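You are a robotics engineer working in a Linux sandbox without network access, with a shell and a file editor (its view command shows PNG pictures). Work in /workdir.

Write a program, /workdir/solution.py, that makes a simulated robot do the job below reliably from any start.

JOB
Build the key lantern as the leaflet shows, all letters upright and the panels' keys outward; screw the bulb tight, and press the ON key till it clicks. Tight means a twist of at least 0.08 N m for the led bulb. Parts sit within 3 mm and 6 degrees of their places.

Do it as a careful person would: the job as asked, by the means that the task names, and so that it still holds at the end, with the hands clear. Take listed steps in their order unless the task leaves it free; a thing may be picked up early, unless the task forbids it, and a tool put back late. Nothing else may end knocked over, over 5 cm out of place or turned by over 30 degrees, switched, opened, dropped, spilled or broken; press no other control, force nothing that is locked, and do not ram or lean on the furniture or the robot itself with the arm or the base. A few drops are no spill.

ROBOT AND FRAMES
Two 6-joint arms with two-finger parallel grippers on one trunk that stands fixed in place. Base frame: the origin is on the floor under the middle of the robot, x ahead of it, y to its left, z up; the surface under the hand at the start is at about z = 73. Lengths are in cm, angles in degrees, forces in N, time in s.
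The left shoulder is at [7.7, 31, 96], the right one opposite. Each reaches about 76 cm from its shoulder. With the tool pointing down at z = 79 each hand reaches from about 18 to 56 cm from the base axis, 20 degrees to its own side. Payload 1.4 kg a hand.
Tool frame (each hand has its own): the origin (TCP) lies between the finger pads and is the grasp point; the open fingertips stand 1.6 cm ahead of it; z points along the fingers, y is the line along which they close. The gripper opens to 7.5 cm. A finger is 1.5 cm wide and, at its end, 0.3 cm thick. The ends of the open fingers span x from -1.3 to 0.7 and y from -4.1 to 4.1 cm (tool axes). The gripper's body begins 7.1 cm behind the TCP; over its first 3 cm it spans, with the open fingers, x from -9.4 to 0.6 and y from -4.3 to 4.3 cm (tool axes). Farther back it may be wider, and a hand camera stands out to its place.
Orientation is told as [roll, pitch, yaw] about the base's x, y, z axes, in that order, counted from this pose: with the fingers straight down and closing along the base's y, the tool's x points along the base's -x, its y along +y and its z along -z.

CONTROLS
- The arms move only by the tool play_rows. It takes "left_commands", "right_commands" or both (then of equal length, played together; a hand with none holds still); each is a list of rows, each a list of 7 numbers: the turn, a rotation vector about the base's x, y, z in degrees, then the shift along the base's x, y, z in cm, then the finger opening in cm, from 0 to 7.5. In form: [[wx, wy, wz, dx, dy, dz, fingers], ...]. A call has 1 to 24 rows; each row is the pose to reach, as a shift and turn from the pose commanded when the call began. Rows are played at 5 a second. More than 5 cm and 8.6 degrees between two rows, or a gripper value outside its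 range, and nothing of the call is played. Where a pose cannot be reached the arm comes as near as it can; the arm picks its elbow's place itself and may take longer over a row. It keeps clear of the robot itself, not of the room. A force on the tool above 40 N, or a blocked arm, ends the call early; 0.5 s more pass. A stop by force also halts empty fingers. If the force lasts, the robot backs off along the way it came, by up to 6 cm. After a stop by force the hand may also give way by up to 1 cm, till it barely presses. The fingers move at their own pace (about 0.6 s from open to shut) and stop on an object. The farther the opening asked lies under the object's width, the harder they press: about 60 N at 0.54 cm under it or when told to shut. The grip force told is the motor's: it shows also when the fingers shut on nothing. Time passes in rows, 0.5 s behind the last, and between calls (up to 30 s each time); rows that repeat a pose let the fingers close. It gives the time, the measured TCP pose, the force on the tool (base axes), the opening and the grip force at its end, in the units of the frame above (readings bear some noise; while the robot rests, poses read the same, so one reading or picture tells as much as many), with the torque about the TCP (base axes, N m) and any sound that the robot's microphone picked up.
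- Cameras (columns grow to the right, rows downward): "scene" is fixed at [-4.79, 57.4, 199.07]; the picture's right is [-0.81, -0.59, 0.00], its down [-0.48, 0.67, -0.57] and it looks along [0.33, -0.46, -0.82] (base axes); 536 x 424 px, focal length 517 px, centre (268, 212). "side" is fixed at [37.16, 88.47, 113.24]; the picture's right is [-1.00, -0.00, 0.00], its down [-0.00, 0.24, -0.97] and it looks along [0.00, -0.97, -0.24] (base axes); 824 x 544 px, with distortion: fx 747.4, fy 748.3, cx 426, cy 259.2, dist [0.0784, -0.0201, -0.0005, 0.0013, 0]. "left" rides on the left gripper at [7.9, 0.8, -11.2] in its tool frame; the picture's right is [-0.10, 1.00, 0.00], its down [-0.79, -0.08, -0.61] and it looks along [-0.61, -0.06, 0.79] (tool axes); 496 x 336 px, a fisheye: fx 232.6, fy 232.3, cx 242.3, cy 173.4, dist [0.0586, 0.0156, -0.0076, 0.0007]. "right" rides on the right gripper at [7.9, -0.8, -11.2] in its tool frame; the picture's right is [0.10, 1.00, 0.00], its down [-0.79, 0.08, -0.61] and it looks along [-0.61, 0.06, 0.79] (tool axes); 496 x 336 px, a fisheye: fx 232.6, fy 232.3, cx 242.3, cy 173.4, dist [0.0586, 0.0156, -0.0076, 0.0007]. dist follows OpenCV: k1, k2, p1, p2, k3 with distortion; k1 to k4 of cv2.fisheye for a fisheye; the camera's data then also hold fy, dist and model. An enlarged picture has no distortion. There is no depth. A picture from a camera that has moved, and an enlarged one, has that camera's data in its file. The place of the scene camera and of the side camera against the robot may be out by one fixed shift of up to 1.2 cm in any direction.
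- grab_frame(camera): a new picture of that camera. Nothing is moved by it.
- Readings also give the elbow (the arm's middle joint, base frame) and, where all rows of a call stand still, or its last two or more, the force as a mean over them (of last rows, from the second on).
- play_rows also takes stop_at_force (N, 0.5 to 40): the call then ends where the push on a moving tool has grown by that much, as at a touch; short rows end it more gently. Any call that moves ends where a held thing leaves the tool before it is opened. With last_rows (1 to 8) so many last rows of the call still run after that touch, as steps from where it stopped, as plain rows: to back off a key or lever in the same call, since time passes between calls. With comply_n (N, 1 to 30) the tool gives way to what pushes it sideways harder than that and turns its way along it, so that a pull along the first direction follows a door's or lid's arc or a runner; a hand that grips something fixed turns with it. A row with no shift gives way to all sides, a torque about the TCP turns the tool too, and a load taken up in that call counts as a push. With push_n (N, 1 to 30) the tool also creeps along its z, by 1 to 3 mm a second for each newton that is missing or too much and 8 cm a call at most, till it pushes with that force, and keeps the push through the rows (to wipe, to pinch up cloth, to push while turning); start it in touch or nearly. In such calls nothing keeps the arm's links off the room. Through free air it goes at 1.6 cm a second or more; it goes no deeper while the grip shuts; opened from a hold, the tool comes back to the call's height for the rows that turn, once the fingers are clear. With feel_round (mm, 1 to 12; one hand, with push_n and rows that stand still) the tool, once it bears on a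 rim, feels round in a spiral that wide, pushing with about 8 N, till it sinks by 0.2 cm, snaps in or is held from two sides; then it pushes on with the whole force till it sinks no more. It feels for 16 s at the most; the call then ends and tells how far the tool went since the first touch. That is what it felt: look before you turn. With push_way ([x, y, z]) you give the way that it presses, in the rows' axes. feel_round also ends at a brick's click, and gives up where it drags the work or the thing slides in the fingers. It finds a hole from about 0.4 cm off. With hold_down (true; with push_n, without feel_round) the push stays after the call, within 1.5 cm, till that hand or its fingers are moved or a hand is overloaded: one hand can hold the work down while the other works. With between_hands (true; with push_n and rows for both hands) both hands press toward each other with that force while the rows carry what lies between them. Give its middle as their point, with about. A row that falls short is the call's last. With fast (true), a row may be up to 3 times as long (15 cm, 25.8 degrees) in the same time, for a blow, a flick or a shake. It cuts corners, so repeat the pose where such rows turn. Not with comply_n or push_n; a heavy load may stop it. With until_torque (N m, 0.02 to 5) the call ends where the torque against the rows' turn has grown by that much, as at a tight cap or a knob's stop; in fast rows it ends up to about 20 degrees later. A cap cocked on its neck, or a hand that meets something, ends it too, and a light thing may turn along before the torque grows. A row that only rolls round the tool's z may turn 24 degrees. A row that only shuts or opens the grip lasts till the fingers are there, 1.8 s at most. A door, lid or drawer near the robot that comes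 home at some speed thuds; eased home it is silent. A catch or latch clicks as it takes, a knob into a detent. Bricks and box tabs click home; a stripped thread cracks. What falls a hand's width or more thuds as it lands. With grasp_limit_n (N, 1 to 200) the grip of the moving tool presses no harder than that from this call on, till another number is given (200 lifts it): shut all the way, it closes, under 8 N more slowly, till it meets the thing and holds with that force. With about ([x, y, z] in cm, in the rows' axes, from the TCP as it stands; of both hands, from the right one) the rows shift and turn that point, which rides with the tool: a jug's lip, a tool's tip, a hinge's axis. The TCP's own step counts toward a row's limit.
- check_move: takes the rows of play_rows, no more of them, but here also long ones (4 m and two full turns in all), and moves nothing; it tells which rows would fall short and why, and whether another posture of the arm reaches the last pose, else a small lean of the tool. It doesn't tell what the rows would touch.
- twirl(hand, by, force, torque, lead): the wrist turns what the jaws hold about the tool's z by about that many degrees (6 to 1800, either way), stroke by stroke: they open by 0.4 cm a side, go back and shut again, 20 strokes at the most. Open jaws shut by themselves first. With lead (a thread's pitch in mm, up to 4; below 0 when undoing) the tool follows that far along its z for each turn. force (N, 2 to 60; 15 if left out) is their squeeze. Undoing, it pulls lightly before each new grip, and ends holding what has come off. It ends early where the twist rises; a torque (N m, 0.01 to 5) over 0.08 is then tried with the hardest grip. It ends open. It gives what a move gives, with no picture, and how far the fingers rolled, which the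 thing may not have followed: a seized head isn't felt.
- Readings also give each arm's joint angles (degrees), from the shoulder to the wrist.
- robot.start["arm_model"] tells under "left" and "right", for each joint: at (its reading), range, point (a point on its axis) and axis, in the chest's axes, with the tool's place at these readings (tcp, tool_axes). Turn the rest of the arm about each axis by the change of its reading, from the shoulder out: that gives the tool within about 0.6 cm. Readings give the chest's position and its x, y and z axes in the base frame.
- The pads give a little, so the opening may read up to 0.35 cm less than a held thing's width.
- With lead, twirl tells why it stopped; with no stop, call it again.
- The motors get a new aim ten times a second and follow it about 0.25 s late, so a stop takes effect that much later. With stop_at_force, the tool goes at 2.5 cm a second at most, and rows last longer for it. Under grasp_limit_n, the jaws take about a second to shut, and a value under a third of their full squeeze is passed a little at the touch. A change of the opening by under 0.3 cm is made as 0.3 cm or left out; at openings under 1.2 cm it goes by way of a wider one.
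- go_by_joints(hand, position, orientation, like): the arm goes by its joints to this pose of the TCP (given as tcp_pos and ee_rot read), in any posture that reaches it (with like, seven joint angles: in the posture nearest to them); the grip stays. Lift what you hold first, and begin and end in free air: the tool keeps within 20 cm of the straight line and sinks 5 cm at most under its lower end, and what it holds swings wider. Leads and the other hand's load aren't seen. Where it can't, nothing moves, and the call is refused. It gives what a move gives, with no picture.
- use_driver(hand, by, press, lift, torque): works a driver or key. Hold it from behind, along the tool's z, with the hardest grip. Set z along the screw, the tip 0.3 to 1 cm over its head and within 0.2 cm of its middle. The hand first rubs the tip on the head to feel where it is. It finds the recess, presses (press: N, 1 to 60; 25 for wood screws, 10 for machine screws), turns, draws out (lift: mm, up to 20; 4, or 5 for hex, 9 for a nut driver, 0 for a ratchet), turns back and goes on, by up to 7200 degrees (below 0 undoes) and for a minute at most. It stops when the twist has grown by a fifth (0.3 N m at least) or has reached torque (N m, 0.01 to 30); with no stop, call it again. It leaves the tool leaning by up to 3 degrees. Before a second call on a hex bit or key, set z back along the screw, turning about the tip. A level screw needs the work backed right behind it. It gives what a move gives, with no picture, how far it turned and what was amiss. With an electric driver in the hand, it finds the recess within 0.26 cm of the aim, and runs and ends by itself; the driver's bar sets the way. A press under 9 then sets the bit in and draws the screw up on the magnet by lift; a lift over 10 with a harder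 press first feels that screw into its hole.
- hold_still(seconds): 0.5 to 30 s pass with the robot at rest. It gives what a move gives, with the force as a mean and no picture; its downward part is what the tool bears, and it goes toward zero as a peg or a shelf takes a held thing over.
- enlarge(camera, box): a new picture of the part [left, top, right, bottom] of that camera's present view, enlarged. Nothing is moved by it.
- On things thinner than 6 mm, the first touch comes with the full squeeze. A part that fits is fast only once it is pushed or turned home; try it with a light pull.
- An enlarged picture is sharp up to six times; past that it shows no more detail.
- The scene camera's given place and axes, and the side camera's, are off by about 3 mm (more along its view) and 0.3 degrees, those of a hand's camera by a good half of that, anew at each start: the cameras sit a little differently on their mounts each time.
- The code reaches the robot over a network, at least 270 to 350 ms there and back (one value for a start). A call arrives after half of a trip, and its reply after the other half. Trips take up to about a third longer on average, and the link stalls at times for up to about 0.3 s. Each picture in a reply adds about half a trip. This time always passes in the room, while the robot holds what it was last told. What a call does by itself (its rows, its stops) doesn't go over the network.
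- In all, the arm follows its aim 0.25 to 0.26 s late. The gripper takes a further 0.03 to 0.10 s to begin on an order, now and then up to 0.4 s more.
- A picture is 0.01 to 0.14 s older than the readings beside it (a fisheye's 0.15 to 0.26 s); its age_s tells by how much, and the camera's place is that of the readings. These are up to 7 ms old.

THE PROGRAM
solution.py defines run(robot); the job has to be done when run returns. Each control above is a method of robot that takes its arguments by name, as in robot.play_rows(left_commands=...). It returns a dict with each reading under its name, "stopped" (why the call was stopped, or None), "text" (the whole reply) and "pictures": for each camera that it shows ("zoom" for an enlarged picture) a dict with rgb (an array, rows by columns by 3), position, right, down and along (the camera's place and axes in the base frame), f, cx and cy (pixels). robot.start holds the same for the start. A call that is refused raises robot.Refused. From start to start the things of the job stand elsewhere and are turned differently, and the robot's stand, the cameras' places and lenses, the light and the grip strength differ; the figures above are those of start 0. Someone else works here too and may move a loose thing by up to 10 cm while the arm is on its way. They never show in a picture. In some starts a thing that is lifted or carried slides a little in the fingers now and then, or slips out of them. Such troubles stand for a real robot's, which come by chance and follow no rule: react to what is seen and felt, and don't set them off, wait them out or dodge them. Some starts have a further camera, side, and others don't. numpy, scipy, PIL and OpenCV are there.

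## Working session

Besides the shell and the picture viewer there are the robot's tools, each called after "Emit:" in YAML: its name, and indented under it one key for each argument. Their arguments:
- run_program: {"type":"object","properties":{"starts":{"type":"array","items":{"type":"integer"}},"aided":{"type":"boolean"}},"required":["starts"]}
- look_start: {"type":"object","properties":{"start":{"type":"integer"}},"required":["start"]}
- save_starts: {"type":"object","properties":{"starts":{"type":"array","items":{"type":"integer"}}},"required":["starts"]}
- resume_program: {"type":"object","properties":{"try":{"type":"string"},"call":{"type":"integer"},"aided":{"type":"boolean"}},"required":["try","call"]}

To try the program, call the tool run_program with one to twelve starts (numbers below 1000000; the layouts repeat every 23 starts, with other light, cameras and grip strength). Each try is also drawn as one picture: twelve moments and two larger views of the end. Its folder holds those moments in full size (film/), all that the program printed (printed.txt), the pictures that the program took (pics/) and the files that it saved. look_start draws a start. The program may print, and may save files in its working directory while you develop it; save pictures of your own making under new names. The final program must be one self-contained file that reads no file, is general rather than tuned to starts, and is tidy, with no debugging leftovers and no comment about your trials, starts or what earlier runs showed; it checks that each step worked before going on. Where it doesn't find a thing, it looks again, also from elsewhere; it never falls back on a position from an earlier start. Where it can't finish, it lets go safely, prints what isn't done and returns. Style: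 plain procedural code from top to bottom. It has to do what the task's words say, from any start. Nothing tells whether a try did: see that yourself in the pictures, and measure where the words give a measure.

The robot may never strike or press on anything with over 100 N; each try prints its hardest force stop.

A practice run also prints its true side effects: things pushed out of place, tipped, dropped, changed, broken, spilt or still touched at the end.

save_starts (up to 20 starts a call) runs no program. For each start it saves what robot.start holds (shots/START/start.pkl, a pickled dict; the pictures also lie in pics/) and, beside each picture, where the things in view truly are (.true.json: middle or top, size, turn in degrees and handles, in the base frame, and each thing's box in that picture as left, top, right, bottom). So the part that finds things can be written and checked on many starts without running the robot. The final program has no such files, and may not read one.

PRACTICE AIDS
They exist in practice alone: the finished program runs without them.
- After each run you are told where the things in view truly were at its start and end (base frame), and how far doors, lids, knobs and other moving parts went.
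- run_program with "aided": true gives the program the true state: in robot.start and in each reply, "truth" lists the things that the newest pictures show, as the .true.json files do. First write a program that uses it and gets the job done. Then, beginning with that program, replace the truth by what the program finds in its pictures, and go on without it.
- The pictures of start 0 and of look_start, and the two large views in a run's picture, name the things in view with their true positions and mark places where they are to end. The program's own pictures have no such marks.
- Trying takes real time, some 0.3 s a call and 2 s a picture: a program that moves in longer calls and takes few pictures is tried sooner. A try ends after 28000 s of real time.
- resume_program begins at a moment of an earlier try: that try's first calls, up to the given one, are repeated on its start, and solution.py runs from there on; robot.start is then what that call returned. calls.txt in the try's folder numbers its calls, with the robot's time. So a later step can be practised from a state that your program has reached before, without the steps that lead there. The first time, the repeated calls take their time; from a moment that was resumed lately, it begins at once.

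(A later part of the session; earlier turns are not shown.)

```bash
cd /workdir; cat src/10* src/20* src/30*
```

```text
"""Builds the key lantern and presses its ON key.

Lengths are in cm and angles in degrees. A pose is a 4 x 4 matrix, and a twist is a small turn (radians)
and shift. The hand cameras match edge models of the parts. One Kalman filter holds the parts' poses and
the errors of the arms, so every picture also calibrates the arm that took it.
"""
import itertools
from types import SimpleNamespace

import cv2
import numpy as np
from scipy.spatial import ConvexHull
from scipy.spatial.transform import Rotation

cv2.setNumThreads(1)
norm = np.linalg.norm
random = np.random.default_rng(0)
HANDS = ("left", "right")
OTHER = {"left": "right", "right": "left"}
TABLE = 73.0


class Trouble(Exception):
    """A step did not work."""


# ---------------------------------------------------------------- poses (all take arrays as well)

def shift(x=0.0, y=0.0, z=0.0):
    steps = np.stack(np.broadcast_arrays(x, y, z), -1)
    poses = np.tile(np.eye(4), steps.shape[:-1] + (1, 1))
    poses[..., :3, 3] = steps
    return poses


def turn(x=0.0, y=0.0, z=0.0):
    vectors = np.radians(np.stack(np.broadcast_arrays(x, y, z), -1))
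    poses = np.tile(np.eye(4), vectors.shape[:-1] + (1, 1))
    poses[..., :3, :3] = Rotation.from_rotvec(vectors.reshape(-1, 3)).as_matrix().reshape(vectors.shape + (3,))
    return poses


def turn_of(poses):
    """The rotation vectors of poses."""
    matrices = poses[..., :3, :3]
    return Rotation.from_matrix(matrices.reshape(-1, 3, 3)).as_rotvec(degrees=True).reshape(matrices.shape[:-1])


def inverse(poses):
    return np.linalg.inv(poses)


def products(*factors):
    """Every product of one pose from each factor."""
    result = np.eye(4)[None]
    for factor in factors:
        result = (result[:, None] @ np.reshape(factor, (1, -1, 4, 4))).reshape(-1, 4, 4)
    return result


def carry(poses, points):
    return np.asarray(points, float) @ np.swapaxes(poses[..., :3, :3], -1, -2) + poses[..., None, :3, 3]


def unit(vectors):
    return vectors / np.maximum(norm(vectors, axis=-1, keepdims=True), 1e-9)


def twisted(twist):
    return shift(*twist[3:]) @ turn(*np.degrees(twist[:3]))


def adjoint(pose):
    """Maps a twist in the pose's own frame to the frame that the pose is given in."""
    axes = pose[:3, :3]
    return np.block([[axes, np.zeros((3, 3))], [np.cross(pose[:3, 3], axes.T).T, axes]])


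def yaw_of(pose):
    return np.degrees(np.arctan2(pose[1, 0] - pose[0, 1], pose[0, 0] + pose[1, 1]))


def tilt_of(poses):
    return np.degrees(np.arccos(np.clip(poses[..., 2, 2], -1, 1)))


def between(start, end, shares):
    """Poses on the straight way from start to end."""
    shares = np.asarray(shares, float)
    poses = turn(*np.outer(turn_of(end @ inverse(start)), shares)) @ start
    poses[:, :3, 3] = start[:3, 3] + np.outer(shares, end[:3, 3] - start[:3, 3])
    return poses


QUARTERS = turn(z=[0, 90, 180, 270])
DOWN = turn(y=180)


# ---------------------------------------------------------------- shapes
# A shape holds lists of: lines (sharp edges), cones and balls (round outlines), hulls (what hides things),
# bounds (what a hand must not hit) and spots (points of a known colour).

def shape(*parts, **own):
    keys = ("lines", "cones", "balls", "hulls", "bounds", "spots")
    return {key: [item for part in parts + (own,) for item in part.get(key, [])] for key in keys}


def oblong(width, depth, z, x=0.0, y=0.0):
    return np.array([[x + a * width / 2, y + b * depth / 2, z] for a, b in ((1, 1), (-1, 1), (-1, -1), (1, -1))])


def square(side, z, x=0.0, y=0.0):
    return oblong(side, side, z, x, y)


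def circle(radius, z, x=0.0, y=0.0, count=24):
    angles = np.linspace(0, 2 * np.pi, count, endpoint=False)
    return np.c_[x + radius * np.cos(angles), y + radius * np.sin(angles), np.full(count, z)]


def wires(*rings):
    """The edges round each ring and from each ring to the next."""
    pairs = [(ring, np.roll(ring, 1, 0)) for ring in rings] + list(zip(rings, rings[1:]))
    return {"lines": [line for pair in pairs for line in np.stack(pair, 1)]}


def hull(*rings):
    return {"hulls": [np.unique(ConvexHull(np.concatenate(rings)).equations.round(6), axis=0)]}


def bound(*rings, rounded=False):
    low, high = np.concatenate(rings).min(0), np.concatenate(rings).max(0)
    half = (high - low) / 2
    return {"bounds": [np.r_[low + half, (0, 0, half[2], half[0]) if rounded else (*half, 0)]]}


def block(*rings):
    return shape(wires(*rings), hull(*rings), bound(*rings))


def lathe(*profile, x=0.0, y=0.0, rims=True):
    """A convex turned body from (radius, z) pairs."""
    rings = [circle(radius, z, x, y) for radius, z in profile]
    return shape(*[wires(ring) for ring in rings if rims], hull(*rings), bound(*rings, rounded=True),
                 cones=[(x, y, *low, *high) for low, high in zip(profile, profile[1:])])


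def spots(colour, weight, *points):
    return {"spots": [(colour, weight, np.concatenate(points))]}


def around(ring, count=3):
    """Points spread along a ring's sides."""
    return np.concatenate([ring + share * (np.roll(ring, 1, 0) - ring) for share in np.arange(count) / count])


def plinth_shape(width=14.0, depth=17.2, height=3.0, hole=1.06, bore=0.71, socket=1.3, socket_top=2.22,
                 collar=2.16, collar_top=0.8, chamfer=0.2, housing=1.5, housing_top=0.5, stem=0.5, stem_top=0.95):
    top = oblong(width, depth, 0, 0, -1.6)
    return shape(
        block(top - (0, 0, height), top), *[wires(square(hole, 0, x, y)) for x, y, _ in square(10, 0)],
        lathe((collar, 0), (collar, collar_top - chamfer), (collar - chamfer, collar_top)),
        lathe((socket, collar_top), (socket, socket_top)), wires(circle(bore, socket_top)),
        block(square(housing, 0, *SWITCH), square(housing, housing_top, *SWITCH)),
        block(square(stem, housing_top, *SWITCH), square(stem, stem_top, *SWITCH)),
        spots("walnut", 0.7, around(oblong(12.5, 15.5, 0, 0, -1.6), 5), around(square(7, 0))),
        spots("white", 0.3, circle(1, socket_top, count=8)),
        spots("walnut", -0.5, around(oblong(17, 20.2, -1.5, 0, -1.6), 5)))


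def board_shape(width=25.0, depth=24.0, height=0.9):
    return shape(block(oblong(width, depth, -height), oblong(width, depth, 0)),
                 spots("green", 1, around(oblong(23.5, 22.5, 0), 10)),
                 spots("green", -1, around(oblong(27, 26, 0), 10)))


def post_board_shape(length=21.0, width=2.8, height=2.1, y=8.73):
    rack = oblong(length, width, height, 0, y)
    return shape(board_shape(), block(rack * (1, 1, 0), rack), spots("green", -0.6, around(rack, 6)),
                 spots("green", 0.3, around(oblong(18, 3, 0, 0, 3), 5)))


def panel_board_shape(span=5.03, rail=0.74, length=18.9, height=3.0, x=7.5, y=-6.0, ring=1.6, bore=0.73, top=1.43):
    rails = [oblong(rail, length, height, -5 + side * span) for side in (-1, 1)]
    sheets = [oblong(7, 0, z, -5, row) for row in PANEL_ROWS for z in (9, 10.5)]
    return shape(board_shape(), *[block(rail * (1, 1, 0), rail) for rail in rails],
                 lathe((ring, 0), (ring, top), x=x, y=y), wires(circle(bore, top, x, y)),
                 spots("yellow", 0.7, *sheets), spots("green", -0.3, circle(1.2, top, x, y, 8)))


def post_shape(side=1.8, height=11.2, groove=0.49, floor=0.37, peg=0.71, peg_top=12.33, tip=0.35, chamfer=0.19,
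               tenon=1.0, tenon_end=-2.0):
    """The origin is at the foot of the body, and the grooves face +x and +y."""
    s, g, f = side / 2, groove / 2, floor
    section = np.array([(-s, -s, 0), (s, -s, 0), (s, -g, 0), (f, -g, 0), (f, g, 0), (s, g, 0), (s, s, 0),
                        (g, s, 0), (g, f, 0), (-g, f, 0), (-g, s, 0), (-s, s, 0)])
    pieces = [(-s, f, -s, f), (-s, s, -s, -g), (-s, -g, -s, s), (g, s, g, s)]
    return shape(
        wires(section, section + (0, 0, height)), bound(section, section + (0, 0, height)),
        *[hull(list(itertools.product(piece[:2], piece[2:], (0, height)))) for piece in pieces],
        block(square(peg, height), square(peg, peg_top - chamfer), square(tip, peg_top)),
        block(square(tenon - 2 * chamfer, tenon_end), square(tenon, tenon_end + chamfer), square(tenon, 0)),
        spots("beech", 1, np.outer(np.arange(-1, 12), (0, 0, 1))), spots("beech", -1, *[square(4.4, z) for z in (1, 5, 10)]))


def panel_shape(width=9.1, height=11.0, thick=0.41, pitch=1.92, row=1.71, key=1.745, face=1.325, rise=0.965):
    """The origin is at the middle of the lower edge, and the keys face -y."""
    keys = [carry(shift((i - 1.5) * pitch, -thick / 2, row + j * pitch) @ turn(x=90), [square(key, 0), square(face, rise)])
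            for i in range(4) for j in range(4)]
    return shape(block(oblong(width, thick, 0), oblong(width, thick, height)), bound(*np.concatenate(keys)),
                 *[shape(wires(*rings), hull(*rings)) for rings in keys],
                 spots("yellow", 1, around(oblong(8, 0, 9)), around(oblong(8, 0, 10.4)), np.linspace((-4.2, 0, 0.5), (4.2, 0, 0.5), 4)),
                 spots("yellow", -1, around(oblong(9, 0, 12)), [(x, 0, z) for x in (-5.5, 5.5) for z in (1, 5, 10)]))


def frame_shape(side=12.6, height=1.18, window=7.2, hole=0.78):
    bar = oblong(side, (side - window) / 2, 0, 0, (side + window) / 4)
    bars = [carry(quarter, [bar, bar + (0, 0, height)]) for quarter in QUARTERS]
    return shape(wires(square(side, 0), square(side, height)), wires(square(window, 0), square(window, height)),
                 *[wires(square(hole, height, x, y)) for x, y, _ in square(10, 0)],
                 *[shape(hull(*rings), bound(*rings)) for rings in bars],
                 spots("walnut", 1, around(square(11.5, height), 5), around(square(8.3, height), 4)),
                 spots("walnut", -0.5, around(square(4.5, 0.6))), spots("walnut", -0.5, around(square(15, 0.6), 5)))


def roof_shape(side=8.24, edge=0.34, top=7.63, height=0.67, plug=7.0, depth=0.7, stem=0.5, neck=1.5, knob=0.9, crown=2.6):
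    """The origin is under the plate, where it rests on the frame."""
    return shape(block(square(side, 0), square(side, edge), square(top, height)),
                 block(square(plug, -depth), square(plug, 0)), lathe((stem, height), (stem, neck)),
                 lathe((knob, neck), (knob, crown - 0.2), (knob - 0.2, crown)),
                 spots("beech", 0.5, around(square(6.8, height), 4), around(square(4, height))),
                 spots("brass", 0.5, circle(0.5, 2, count=8)), spots("beech", -0.4, around(square(10, 0), 4)),
                 spots("brass", -0.5, circle(2, 1, count=8)))


def tube_shape(outer=2.5, inner=2.2, height=8.0):
    """The origin is at the middle."""
    ends = (-height / 2, height / 2)
    return shape(lathe(*[(outer, z) for z in ends]), *[wires(circle(inner, z)) for z in ends],
                 spots("white", 1, *[circle(2.2, z, count=8) for z in (-3.6, -1.2, 1.2, 3.6)]),
                 spots("white", -0.8, *[circle(4.2, z, count=8) for z in (-5.2, 0, 5.2)]))


def bulb_shape(globe=1.75, waist=1.3, waist_z=-1.25, neck=0.72, neck_z=-2.48, base=0.66, base_z=-3.73, tip=0.3, end=-4.05):
    """The origin is at the middle of the globe, and the screw base points along -z."""
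    rings = [circle(globe * np.cos(angle), globe * np.sin(angle), count=10) for angle in np.linspace(-1.2, 1.2, 5)]
    return shape(hull(*rings), bound(*rings, rounded=True), {"balls": [globe]},
                 lathe((neck, neck_z), (waist, waist_z), rims=False), wires(circle(neck, neck_z)),
                 lathe((tip, end), (base, base_z), (base, neck_z), rims=False), wires(circle(base, base_z)),
                 spots("white", 0.7, circle(1.2, 0, count=8), circle(0.5, 1.1, count=4)),
                 spots("white", 0.3, circle(0.3, -2.3, count=4)),
                 spots("white", -1, circle(3, 0, count=8), circle(1.5, 2.7, count=4), circle(2, -3, count=4)))


def keycap_shape(side=1.75, waist=0.92, top=1.485, height=1.37, mouth=0.85, tall=0.643, o_x=-0.313, o_wide=0.617,
                 n_x=0.328, n_wide=0.516, pen=0.124):
    """The origin is at the middle of the underside, and the word ON stands upright along +y."""
    a, b, c = n_wide / 2, tall / 2, n_wide / 2 - pen
    letter_n = np.array([(-a, -b), (-c, -b), (-c, b - 0.2), (c, -b), (a, -b), (a, b), (c, b), (c, 0.2 - b), (-c, b), (-a, b)])
    letter_o = [circle(1, 0, count=12) * (o_wide / 2 - inset, b - inset, 0) + (o_x, 0, height) for inset in (0, pen)]
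    return shape(block(square(side, 0), square(side, waist), square(top, height)), wires(square(mouth, 0)),
                 *[wires(ring) for ring in letter_o],
                 wires(np.c_[letter_n + (n_x, 0), np.full(10, height)]),
                 spots("red", 1, square(1.3, 0.2), square(1.1, 0.9), around(square(0.6, 0.5))),
                 spots("red", -1, circle(2, 0.7, count=8), square(2, -0.9), square(2, 2.3)))


def leaflet_shape(width=42.0, length=29.7):
    """The origin is at the middle of the lower edge, and the print faces -y."""
    sheet, low = oblong(width, 0.2, 0, 0, 0.1), [(x, 0, z) for x in (-1, 1) for z in (1, 3, 5, 7, 9)]
    return shape(wires(np.r_[sheet[2:], sheet[:1:-1] + (0, 0, length)]), hull(sheet, sheet + (0, 0, length)),
                 bound(sheet, sheet + (0, 3, length)),
                 spots("white", 1, np.linspace((-20, 0, 0.6), (20, 0, 0.6), 14), np.multiply(low, (20.3, 1, 1))),
                 spots("white", -1, np.linspace((-20, -1, -0.5), (20, -1, -0.5), 14), np.multiply(low, (22, 1, 1))))


def hand_hulls(opening):
    """What the fingers and the palm hide, in the tool's frame."""
    x, z, thick = np.transpose([(0.75, 1.7, 0.4), (-0.55, 1.7, 0.4), (-1.4, 0.7, 0.6), (-4.8, -2.3, 1.9),
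                                (0.75, -4.5, 2.8), (-7, -4.5, 2.8)])
    inner = np.full(len(x), opening / 2 - 0.12)
    sides = [hull(np.c_[x, side * inner, z], np.c_[x, side * (opening / 2 + thick), z]) for side in (-1, 1)]
    return shape(*sides, hull(*[oblong(10.4, max(opening + 5.8, 8.8), z, -4.4) for z in (-3.9, -14)]))["hulls"]


SWITCH = (0.0, -8.5)
PANEL_ROWS = (-8.1, -2.7, 2.7, 8.1)
POSTS = [f"post {number}" for number in range(1, 5)]
PANELS = [f"panel {number}" for number in range(1, 5)]
SHAPES = {"plinth": plinth_shape(), "post board": post_board_shape(), "panel board": panel_board_shape(),
          "keycap": keycap_shape(), "bulb": bulb_shape(), "tube": tube_shape(), "frame": frame_shape(),
          "roof": roof_shape(), "leaflet": leaflet_shape(),
          **dict.fromkeys(POSTS, post_shape()), **dict.fromkeys(PANELS, panel_shape())}
SUPPORTS = ("plinth", "post board", "panel board")
STANDING = (*SUPPORTS, "leaflet")
LOOSE = ("keycap", "bulb", "tube", "frame", "roof")

# The ways a thing can rest on a level top, and by how many degrees it may be tilted out of them.
RESTS = {"plinth": ([shift(z=3.2)], 0.1), "post board": ([shift(z=0.9)], 0.1), "panel board": ([shift(z=0.9)], 0.1),
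         "leaflet": ([turn(x=-27)], 1), "frame": ([shift()], 3), "roof": ([shift(z=0.7), shift(z=2.2) @ turn(x=152)], 7),
         "keycap": ([shift(), shift(z=0.9) @ turn(x=90), shift(z=0.5) @ turn(x=35), shift(z=1.35) @ turn(x=180)], 9),
         "bulb": ([shift(z=1.75) @ turn(x=72), shift(z=4)], 12),
         "tube": ([shift(z=z) @ turn(x=tilt) for z, tilt in ((4, 0), (4.3, 30), (4, 60), (2.5, 90))], 10),
         **dict.fromkeys(POSTS, ([shift(z=0.9) @ turn(x=90)], 4)),
         **dict.fromkeys(PANELS, ([shift(z=0.2) @ turn(x=-90), shift(z=1.17) @ turn(x=90)], 6))}


def kind(name):
    return name.rstrip(" 1234")


# ---------------------------------------------------------------- the arms' build (the right mirrors the left)

LOWEST = np.array([-148, -88, 2, -88, 2, -118.0])
HIGHEST = np.array([173, 118, 175, 88, 178, 118.0])
UPPER_ARM, FOREARM, WRIST, TOOL = 26.4, (24.5, 6.0), 7.4, np.array([4.4, 0, 16.63])
SHOULDER = np.array([6, 30, 96.0])
STIFFNESS = np.array([80, 80, 80, 10, 10, 10.0])  # N m per radian
MIRROR = {"left": np.eye(4), "right": np.diag([1.0, -1, 1, 1])}


def links(hand, joints):
    """The poses of upper arm, forearm, wrist and tool."""
    q = np.moveaxis(np.asarray(joints, float), -1, 0)
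    upper = shift(*SHOULDER) @ turn(z=-q[0]) @ shift(2) @ turn(y=q[1])
    fore = upper @ shift(z=UPPER_ARM) @ turn(y=q[2] - 90)
    wrist = fore @ shift(FOREARM[0], 0, FOREARM[1]) @ turn(y=q[3] - 90)
    tool = wrist @ shift(z=-WRIST) @ turn(x=q[4] - 90) @ turn(z=q[5]) @ DOWN @ shift(*TOOL)
    return [MIRROR[hand] @ link @ MIRROR[hand] for link in (upper, fore, wrist, tool)]


def forward(hand, joints):
    return links(hand, joints)[-1]


def backward(hand, poses):
    """The joint angles for tool poses, and the room left before the arm is stretched (about in degrees)."""
    poses = MIRROR[hand] @ poses @ MIRROR[hand]
    axes = poses[..., :3, :3]
    x, y, z = np.moveaxis(poses[..., :3, 3] - axes @ TOOL - SHOULDER, -1, 0)
    heading = np.arctan2(y, x)
    cos, sin = np.cos(heading)[..., None], np.sin(heading)[..., None]
    ahead, aside = cos * axes[..., 0, :] + sin * axes[..., 1, :], cos * axes[..., 1, :] - sin * axes[..., 0, :]
    pitch = np.arctan2(-ahead[..., 2], -axes[..., 2, 2])
    out, up = np.hypot(x, y) - 2 + WRIST * np.sin(pitch), z + WRIST * np.cos(pitch)
    reach, fore = np.hypot(out, up), np.hypot(*FOREARM)
    bend = np.arccos(np.clip((reach ** 2 - UPPER_ARM ** 2 - fore ** 2) / (2 * UPPER_ARM * fore), -1, 1))
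    shoulder = np.arctan2(out, up) - np.arctan2(fore * np.sin(bend), UPPER_ARM + fore * np.cos(bend))
    elbow = bend + np.arctan2(FOREARM[1], FOREARM[0])
    joints = [-heading, shoulder, elbow, pitch + np.pi - shoulder - elbow, np.arccos(np.clip(-aside[..., 2], -1, 1)),
              np.arctan2(-aside[..., 0], aside[..., 1])]
    return np.degrees(np.stack(joints, -1)), 6 * (UPPER_ARM + fore - reach)


def jacobian(hand, joints):
    """The tool's twist in the base frame, about the base's origin, per degree of each joint."""
    poses = forward(hand, joints + np.r_[np.zeros((1, 6)), 0.001 * np.eye(6)])
    steps = poses[1:] @ inverse(poses[0])
    return np.c_[np.radians(turn_of(steps)), steps[:, :3, 3]].T / 0.001


def gravity(joints):
    """How the arm's weight loads each joint, roughly."""
    upper, fore, wrist = np.sin(np.radians(np.cumsum(joints[..., 1:4], -1) - (0, 13.8, 0))).T
    loads = np.zeros(np.shape(joints))
    loads[..., 3] = 0.15 * wrist * np.sin(np.radians(joints[..., 4]))
    loads[..., 2] = loads[..., 3] + 0.45 * fore
    loads[..., 1] = loads[..., 2] + 0.8 * upper
    return loads


# Balls that fill the arm, as (x, y, z, radius) in the frame of their link.
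FINGER_BALLS = np.array([(x, radius, z, radius) for z, radius, row in (
    (1.42, 0.18, (-0.28, 0.1, 0.48)), (0.8, 0.28, (-0.85, -0.25, 0.38)), (0, 0.38, (-1.5, -0.6, 0.28)),
    (-1, 0.6, (-2.3, -1.1, 0.05)), (-2.2, 0.87, (-3.3, -1.8, -0.2)), (-3.6, 1.15, (-5.5, -3, -0.5)),
    (-5, 1.35, (-8.2, -5.7, -3.2, -0.7))) for x in row])
LINK_BALLS = [np.array(balls, float) for balls in (
    [(0, 0, z, 5) for z in (12, 19, 26)],
    [(x, 0, 6, 4.5) for x in (4, 10, 16)] + [(21, 0, 3, 4.5)],
    [(0, 0, 0, 4.5), (0, 0, -7.4, 4), (4.5, 0, -7.4, 3.4), (7, 0, -7.4, 3.4), (0, 0, -4, 4)],
    [(x, y, -6.6, 1.35) for x in (-8.2, -5.7, -3.2, -0.7) for y in (-3.1, -1, 1, 3.1)]
    + [(-4.4, 0, -10, 3.3), (-4.4, 0, -13, 3.3), (-8.3, 0, -9, 1.8), (9, 0, -12.5, 2.6)]
    + [(x, 0, -12.3, 1.1) for x in (0, 2, 4, 6)])]


def hand_balls(opening):
    return np.concatenate(LINK_BALLS[3:] + [(FINGER_BALLS + (0, opening / 2, 0, 0)) * (1, side, 1, 1) for side in (-1, 1)])
```

```bash
cd /workdir; cat src/40* src/50*
```

```text
# ---------------------------------------------------------------- what the robot believes
# Each node has a pose on its parent (None is the room, and a hand's name its tool). The filter's state holds
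# a twist for each node and, for each arm, the errors of its joints (offset, sag under weight, slack) and
# a shift of the whole arm.

CAMERAS = {hand: f"{hand} camera" for hand in HANDS}
SLOTS = {hand: slice(21 * i, 21 * i + 21) for i, hand in enumerate(HANDS)}
SLOTS.update({name: slice(42 + 6 * i, 48 + 6 * i) for i, name in enumerate([*CAMERAS.values(), *SHAPES])})
SIZE = 42 + 6 * (len(SLOTS) - 2)
SLACK = np.array([0.17, 0.16, 0.16, 0.26, 0.24, 0.24])
BACKLASH = np.array([0.12, 0.08, 0.04, 0.02, 0.09, 0.07])

world = SimpleNamespace(robot=None, poses={}, parents={}, errors={}, covariance=None, arms={}, placed={}, notes={})


def joint_error(hand, joints):
    """What the true joint angles have over their readings, backlash aside."""
    offset, sag, slack = world.errors[hand][:18].reshape(3, 6)
    return offset + sag * gravity(joints) + slack


def joints_now(hand):
    arm = world.arms[hand]
    return arm.read + joint_error(hand, arm.read) - arm.side * BACKLASH


def base_of(hand):
    return shift(*world.errors[hand][18:])


def tool_at(hand, joints):
    return base_of(hand) @ forward(hand, joints)


def where(name):
    """The pose of a node or a tool in the base frame."""
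    if name is None:
        return np.eye(4)
    if name in HANDS:
        return tool_at(name, joints_now(name))
    return where(world.parents[name]) @ world.poses[name]


def sensitivity(name):
    """How the filter's state moves a node, as a twist in the base frame."""
    if name is not None and name not in HANDS:
        matrix = sensitivity(world.parents[name])
        matrix[:, SLOTS[name]] = adjoint(where(name))
        return matrix
    matrix = np.zeros((6, SIZE))
    if name in HANDS:
        moves = adjoint(base_of(name)) @ jacobian(name, joints_now(name))
        matrix[:, SLOTS[name]] = np.c_[moves, moves * gravity(world.arms[name].read), moves, np.eye(6)[:, 3:]]
    return matrix


def relative_sensitivity(name, other):
    """How the filter's state moves a node against another, as a twist in the node's own frame."""
    return adjoint(inverse(where(name))) @ (sensitivity(name) - sensitivity(other))


def correct(change):
    for hand in HANDS:
        world.errors[hand] = world.errors[hand] + change[SLOTS[hand]]
    for name in world.poses:
        world.poses[name] = world.poses[name] @ twisted(change[SLOTS[name]])


def observe(rows, misfit, noise):
    """Updates the filter with a linear measurement."""
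    gain = world.covariance @ rows.T @ np.linalg.inv(rows @ world.covariance @ rows.T + np.diag(np.square(noise)))
    world.covariance = world.covariance - gain @ rows @ world.covariance
    correct(gain @ misfit)


def loosen(name, angle, length, frame=None):
    """Adds doubt to a node's pose, about the axes of a frame (by default the base's axes at the node)."""
    pose = where(name)
    to_own = adjoint(inverse(pose) @ (shift(*pose[:3, 3]) if frame is None else frame))
    spread = np.r_[np.radians(angle) * np.ones(3), length * np.ones(3)]
    world.covariance[SLOTS[name], SLOTS[name]] += to_own * spread ** 2 @ to_own.T


def assume(name, parent, pose, angle, length, frame=None):
    """Starts a node afresh at a pose on its parent."""
    world.parents[name], world.poses[name] = parent, pose
    world.covariance[SLOTS[name], :] = world.covariance[:, SLOTS[name]] = 0
    loosen(name, angle, length, frame)


def forget(name):
    world.poses.pop(name, None)
    world.parents.pop(name, None)


def children(name):
    return [child for child in world.poses if world.parents[child] == name and child in SHAPES]


def known(name):
    return name is None or name in HANDS or name in world.poses and known(world.parents[name])


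def things():
    return [name for name in SHAPES if known(name)]


def middle_of(name):
    bounds = np.array(SHAPES[name]["bounds"])
    return carry(where(name), [(bounds[:, :3] + bounds[:, 3:6]).max(0) / 2 + (bounds[:, :3] - bounds[:, 3:6]).min(0) / 2])[0]


def size_of(name):
    """The radius of a ball round a thing."""
    return norm(carry(where(name), skin(SHAPES[name]["bounds"])) - middle_of(name), axis=1).max()


def snapshot():
    return dict(world.poses), dict(world.parents), dict(world.errors), world.covariance.copy()


def restore(saved):
    world.poses, world.parents, world.errors, world.covariance = (item.copy() for item in saved)


def renew_slack(hand, travel):
    """A joint that has travelled takes up its slack anew."""
    kept = np.exp(-travel / 12)
    world.errors[hand] = world.errors[hand] * np.r_[np.ones(12), kept, np.ones(3)]
    scale, index = np.ones(SIZE), np.arange(SIZE)[SLOTS[hand]][12:18]
    scale[index] = kept
    world.covariance *= np.outer(scale, scale)
    world.covariance[index, index] += (1 - kept ** 2) * SLACK ** 2

# ---------------------------------------------------------------- keeping clear

ROOM = [(shift(), bounds) for bounds in (  # the table, the robot's trunk and its mast
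    (60, 0, TABLE - 10, 45, 100, 10, 0), (-2, 0, 45, 15, 45, 46, 0), (-4, 0, 140, 0, 0, 60, 7))]


def load_of(hand):
    """The things that move with a hand."""
    held = children(hand)
    return held + [child for name in held for child in children(name)]


def arm_balls(hand, joints, opening):
    groups = LINK_BALLS[:3] + [hand_balls(opening)]
    centres = [carry(base_of(hand) @ link, balls[:, :3]) for link, balls in zip(links(hand, joints), groups)]
    return np.concatenate(centres, -2), np.concatenate(groups)[:, 3]


def obstacles(hand, skip=()):
    """All that an arm must not hit: the room, the things and the other arm (with no hand given, neither arm)."""
    items = ROOM + world.notes["unseen"]
    for name in things():
        if name not in skip and not (hand and name in load_of(hand)):
            items += [(where(name), bounds) for bounds in SHAPES[name]["bounds"]]
    if hand:
        other = OTHER[hand]
        centres, radii = arm_balls(other, joints_now(other), world.arms[other].width)
        items += [(shift(), (*centre, 0, 0, radius + 3, radius + 3)) for centre, radius in zip(centres, radii) if radius > 1.3]
    return scene_of(items)


def scene_of(items):
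    frames, bounds = (np.array(column, float) for column in zip(*items))
    return inverse(frames @ shift(*bounds[:, :3].T)), bounds[:, 3:]


def gaps(points, frame, size):
    """How far points lie outside one bound."""
    over = np.abs(points @ frame[:3, :3].T + frame[:3, 3]) - size[:3]
    x, y, z = np.moveaxis(over, -1, 0)
    flat = np.hypot(np.maximum(x, 0), np.maximum(y, 0)) + np.minimum(np.maximum(x, y), 0) - size[3]
    return np.hypot(np.maximum(flat, 0), np.maximum(z, 0)) + np.minimum(np.maximum(flat, z), 0)


def clearance(centres, radii, scene, enough=4.0):
    """The least gap between balls (last axis but one) and a scene, up to a gap that is enough."""
    shape, centres = centres.shape[:-1], centres.reshape(-1, 3)
    least, radii = np.full(len(centres), enough), np.broadcast_to(radii, shape).ravel()
    lowest = centres[:, 2] - radii - enough
    for frame, size in zip(*scene):
        middle = -frame[:3, 3] @ frame[:3, :3]
        extent = (size[:3] + (size[3], size[3], 0)) @ np.abs(frame[:3, :3])
        near = np.flatnonzero(lowest < middle[2] + extent[2])
        for axis in (1, 0):
            near = near[np.abs(centres[near, axis] - middle[axis]) < extent[axis] + enough + radii[near]]
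        least[near] = np.minimum(least[near], gaps(centres[near], frame, size) - radii[near])
    return least.reshape(shape).min(-1)


def skin(bounds):
    """Points on some bounds."""
    points = []
    for x, y, z, a, b, c, radius in bounds:
        for level in np.linspace(z - c, z + c, 2 + int(c)):
            points.append(circle(radius + a, level, x, y, 8) if radius else around(oblong(2 * a, 2 * b, level, x, y), 1 + int(max(a, b))))
    return np.concatenate(points)


def room_for(hand, joints, scene, opening, load=None):
    """The clearance of an arm in each posture, with a load given as points in the tool's frame."""
    centres, radii = arm_balls(hand, joints, opening)
    if load is not None:
        centres = np.concatenate([centres, carry(tool_at(hand, joints), load)], -2)
        radii = np.r_[radii, np.zeros(len(load))]
    return clearance(centres, radii, scene)


def reach(hand, poses):
    """The true joint angles for tool poses, and their margin to the arm's limits."""
    joints, stretch = backward(hand, inverse(base_of(hand)) @ poses)
    read = joints - world.errors[hand][:6]
    return joints, np.minimum(np.minimum(read - LOWEST, HIGHEST - read).min(-1), stretch)


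# ---------------------------------------------------------------- moving the arms

FRICTION = np.array([0.38, 1.2, 0.85, 0.85, 0.72, 0.75])
WEIGHTS = {"plinth": 4.5, "keycap": 0, "bulb": 0.15, "tube": 0.4, "post": 0.2, "panel": 0.6, "frame": 0.8, "roof": 0.7}


def read_pose(reply, hand):
    axes = Rotation.from_euler("xyz", reply[f"{hand}_ee_rot"], degrees=True).as_matrix()
    pose = shift(*reply[f"{hand}_tcp_pos"])
    pose[:3, :3] = axes
    return pose @ DOWN


def read_joints(reply, hand):
    return (backward(hand, read_pose(reply, hand))[0] + np.delete(reply[f"{hand}_joint angles"], 2)) / 2


def take_readings(reply):
    for hand, arm in world.arms.items():
        joints = read_joints(reply, hand)
        renew_slack(hand, np.maximum(np.abs(joints - arm.read) - 0.1, 0))
        arm.read, arm.width = joints, reply[f"{hand}_gripper_width"]
    world.notes["reply"] = reply
    world.notes["heard"] += "".join(line for line in reply["text"].splitlines() if line.startswith("heard"))
    return reply["stopped"] or ("out of reach" if "out of reach" in reply["text"] else None)


def take_charge():
    """Makes the commanded poses known again, by commanding the poses that the arms are in."""
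    for hand, arm in world.arms.items():
        arm.aim = np.clip(arm.read, LOWEST + 1, HIGHEST - 1)
        pose = forward(hand, arm.aim)
        angles = Rotation.from_matrix((pose @ DOWN)[:3, :3]).as_euler("xyz", degrees=True)
        try:
            take_readings(world.robot.go_by_joints(hand=hand, position=pose[:3, 3].tolist(), orientation=angles.tolist()))
        except world.robot.Refused:
            arm.aim = arm.read


def spaced(hand, corners, length, angle):
    """Postures along a way through corner postures, with steps no longer than given."""
    path = []
    for start, end in zip(corners, corners[1:]):
        poses = forward(hand, np.linspace(start, end, 7))
        far = norm(np.diff(poses[:, :3, 3], axis=0), axis=1).max() / length
        turned = norm(turn_of(poses[1:] @ inverse(poses[:-1])), axis=1).max() / angle
        path += list(np.linspace(start, end, 2 + int(6 * max(far, turned)))[1:])


def play(hand, aims, opening=None, **options):
    """Commands joint angles, one set a row. Returns why the arm stopped early, if it did."""
    arm = world.arms[hand]
    arm.opening = arm.opening if opening is None else float(np.clip(opening, 0, 7.5))
    path = [arm.aim]
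    for aim in np.clip(aims, LOWEST + 0.5, HIGHEST - 0.5):
        path += list(spaced(hand, [path[-1], aim], 4.9, 8.4))
    for first in range(1, len(path), 24):
        start, poses = forward(hand, arm.aim), forward(hand, path[first:first + 24])
        rows = np.c_[turn_of(poses @ inverse(start)), poses[:, :3, 3] - start[:3, 3], np.full(len(poses), arm.opening)]
        stopped = take_readings(world.robot.play_rows(**{f"{hand}_commands": rows.tolist()}, **options))
        arm.aim = path[first:first + 24][-1]
        if stopped:
            take_charge()
            return stopped
    return None


def aims_for(hand, path):
    """The commands that take the true joints along a path: ahead of it by each moving joint's friction."""
    arm = world.arms[hand]
    path = np.asarray(path, float)
    aims, push, last = [], np.zeros(6), joints_now(hand)
    for joints in path:
        moving = np.abs(joints - last) > 0.12
        push, last = np.where(moving, np.sign(joints - last), push), np.where(moving, joints, last)
        arm.side = np.where(push == 0, arm.side, push)
        lag = np.where(push > 0, arm.lag[0], np.where(push < 0, arm.lag[1], arm.lag.mean(0)))
        aims.append(joints - joint_error(hand, joints) + arm.side * BACKLASH + lag)
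    return np.array(aims)


def give(hand, joints, force, point):
    """How far each joint gives while the tool exerts a force at a point."""
    moves = jacobian(hand, joints)
    return np.degrees(np.degrees(force @ (moves[3:] + np.cross(moves[:3].T, point).T)) / 100 / STIFFNESS)


def bearing(hand, joints):
    """How far each joint gives under what the hand holds."""
    return sum((give(hand, joints, np.array([0, 0, WEIGHTS[kind(name)]]), carry(
        tool_at(hand, joints) @ inverse(where(hand)), [middle_of(name)])[0]) for name in children(hand)), np.zeros(6))


def drive(hand, path, opening=None, learn=False):
    """Moves along a path of true joint angles in free air. Slow moves teach the joints' friction."""
    arm, asked = world.arms[hand], np.abs(path[-1] - joints_now(hand))
    loads = np.linspace(bearing(hand, path[0]), bearing(hand, path[-1]), len(path))
    stopped = play(hand, aims_for(hand, path) + loads, opening)
    if stopped:
        raise Trouble(f"the {hand} arm was stopped: {stopped}")
    short = arm.side * (path[-1] - joints_now(hand))
    for joint in np.flatnonzero(learn & (asked > 0.3)):
        side, way = arm.side[joint], int(arm.side[joint] < 0)
        lag = side * arm.lag[way, joint] + 0.8 * short[joint] - 0.5 * np.clip(short[joint], -0.35, 0.35)
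        arm.lag[way, joint] = side * np.clip(lag, 0.3 * FRICTION[joint], 3 * FRICTION[joint])


def raised(hand, joints, count=120):
    """A posture, and random postures above and behind it."""
    pose, heading = tool_at(hand, joints), turn(z=(1 if hand == "right" else -1) * joints[0])
    up, back, pitch = (random.uniform(0, 1, (count, 3)) * random.uniform(0, 1, (count, 1)) * (24, 16, 40)).T
    poses = shift(*pose[:3, 3]) @ heading @ shift(-back, 0, up) @ turn(y=-pitch) @ inverse(heading) @ shift(*-pose[:3, 3]) @ pose
    found, margin = reach(hand, poses)
    return np.r_[[joints], found[margin > 2]]


def travel(hand, goal, opening=None):
    """Takes an arm and its load to a posture by a way that keeps clear of everything. Empty fingers move half way."""
    arm, start, scene = world.arms[hand], joints_now(hand), obstacles(hand)
    load = [carry(inverse(where(hand)) @ where(name), skin(SHAPES[name]["bounds"])) for name in load_of(hand)]
    load, opening = (np.concatenate(load), None) if load else (None, opening)
    widths = (arm.width, arm.width if opening is None else opening)
    firsts, lasts = raised(hand, start), raised(hand, goal)
    ways = [(start, start, goal, goal)]
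    ways += [(start, firsts[random.integers(len(firsts))], lasts[random.integers(len(lasts))], goal) for _ in range(250)]
    ways.sort(key=lambda way: np.abs(np.diff(way, axis=0) * (1, 1, 1, 0.7, 0.7, 0.5)).max(1).sum())
    ends = [room_for(hand, joints, scene, width, load) for joints, width in zip((start, goal), widths)]
    best = (-np.inf, None)
    for way in ways[:20] + ways[20::4]:
        way = [corner for corner, before in zip(way, (None,) + way) if before is None or (corner != before).any()]
        path = spaced(hand, way, 1.5, 5)
        steps, half = np.arange(1, len(path) + 1), len(path) // 2
        wanted = np.minimum(np.minimum(ends[0] + 0.3 * steps - 0.4, ends[1] + 0.3 * steps[::-1] - 0.4), 3)
        spare = min((room_for(hand, path[part], scene, width, load) - wanted[part]).min()
                    for part, width in zip((slice(half + 1), slice(half, None)), widths))
        best = max(best, (spare, way), key=lambda item: item[0])
        if spare >= 0:
            break
    if best[0] < -2:
        raise Trouble(f"no clear way for the {hand} arm")
    legs = [spaced(hand, leg, 4.2, 7.3) for leg in zip(best[1], best[1][1:])]
    path = np.concatenate([np.r_[leg, leg[-1:]] for leg in legs])
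    half = len(path) // 2 * (abs(widths[0] - widths[1]) > 0.3)
    if half:
        drive(hand, path[:half])
    drive(hand, path[half:], opening)


def straight(hand, pose, step=1.0):
    """Moves the tool to a pose in a straight line."""
    now = where(hand)
    count = 2 + int(max(norm(pose[:3, 3] - now[:3, 3]) / step, norm(turn_of(pose @ inverse(now))) / (3 * step)))
    shares = np.arange(1, count + 1) / count
    path, margin = reach(hand, between(now, pose, 1 - (1 - shares) ** 1.4))
    if margin.min() < 0:
        raise Trouble(f"the {hand} arm cannot reach")
    drive(hand, path, learn=True)


def lift(hand, height):
    """Raises the tool, as straight as the joints' limits allow."""
    shares = np.linspace(0, 1, 3 + int(height))[1:]
    drive(hand, reach(hand, shift(z=height * (1 - (1 - shares) ** 1.4)) @ where(hand))[0])


def settle(hand, pose, tolerance=0.2):
    """Goes straight to a pose, and on until the readings agree."""
    for _ in range(3):
        straight(hand, pose)
        if norm(where(hand)[:3, 3] - pose[:3, 3]) < tolerance:
            break


def fingers(hand, opening, force=200):
    """Moves the fingers alone, with the arm relaxed, until they are there or press on something."""
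    arm = world.arms[hand]
    for _ in range(3):
        play(hand, [arm.read + arm.lag.mean(0)] * 4, opening, grasp_limit_n=force)
        if abs(arm.width - arm.opening) < 0.3 or world.notes["reply"][f"{hand}_grip_force"] > 0.7 * min(force, 30):
            break


def camera_pose(picture):
    pose = shift(*picture["position"])
    pose[:3, :3] = Rotation.from_matrix(np.array([picture[key] for key in ("right", "down", "along")]).T).as_matrix()
    return pose


def station(hand, far, bearing, pitch, height=98.0):
    """A posture above the table from which the camera looks down and outward."""
    pose = shift(*SHOULDER[:2], height) @ turn(z=bearing) @ shift(far) @ turn(y=-pitch) @ DOWN
    return reach(hand, MIRROR[hand] @ pose @ MIRROR[hand])[0]


def first_doubt(hand):
    """The covariance of an arm's errors. They leave the tool's position nearly right in the middle of its range."""
    joints = station(hand, 40, -10, 0, 80)
    moves = (adjoint(shift(*-forward(hand, joints)[:3, 3])) @ jacobian(hand, joints))[3:]
    ties = np.eye(21)
    ties[18:, :12] = -np.c_[moves, moves * gravity(joints)]
    spread = np.r_[0.7, 0.7, 0.7, 3, 3, 3, np.full(6, 0.7), SLACK, np.full(3, 0.4)]
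    return ties * spread ** 2 @ ties.T


def wake_up(robot):
    world.robot, world.covariance = robot, np.zeros((SIZE, SIZE))
    world.notes.update(unseen=[], heard="")
    for hand in HANDS:
        joints, lens = read_joints(robot.start, hand), robot.start["pictures"][hand]
        mount = inverse(forward(hand, joints)) @ camera_pose(lens)
        world.arms[hand] = SimpleNamespace(read=joints, aim=joints, side=np.zeros(6), lag=np.array([FRICTION, -FRICTION]),
                                           opening=7.5, width=7.5, mount=mount, lens=lens, table=BRIGHT_TABLE)
        world.errors[hand] = np.zeros(21)
        world.covariance[SLOTS[hand], SLOTS[hand]] = first_doubt(hand)
        assume(CAMERAS[hand], hand, mount, 0.25, 0.16)
    take_charge()
```

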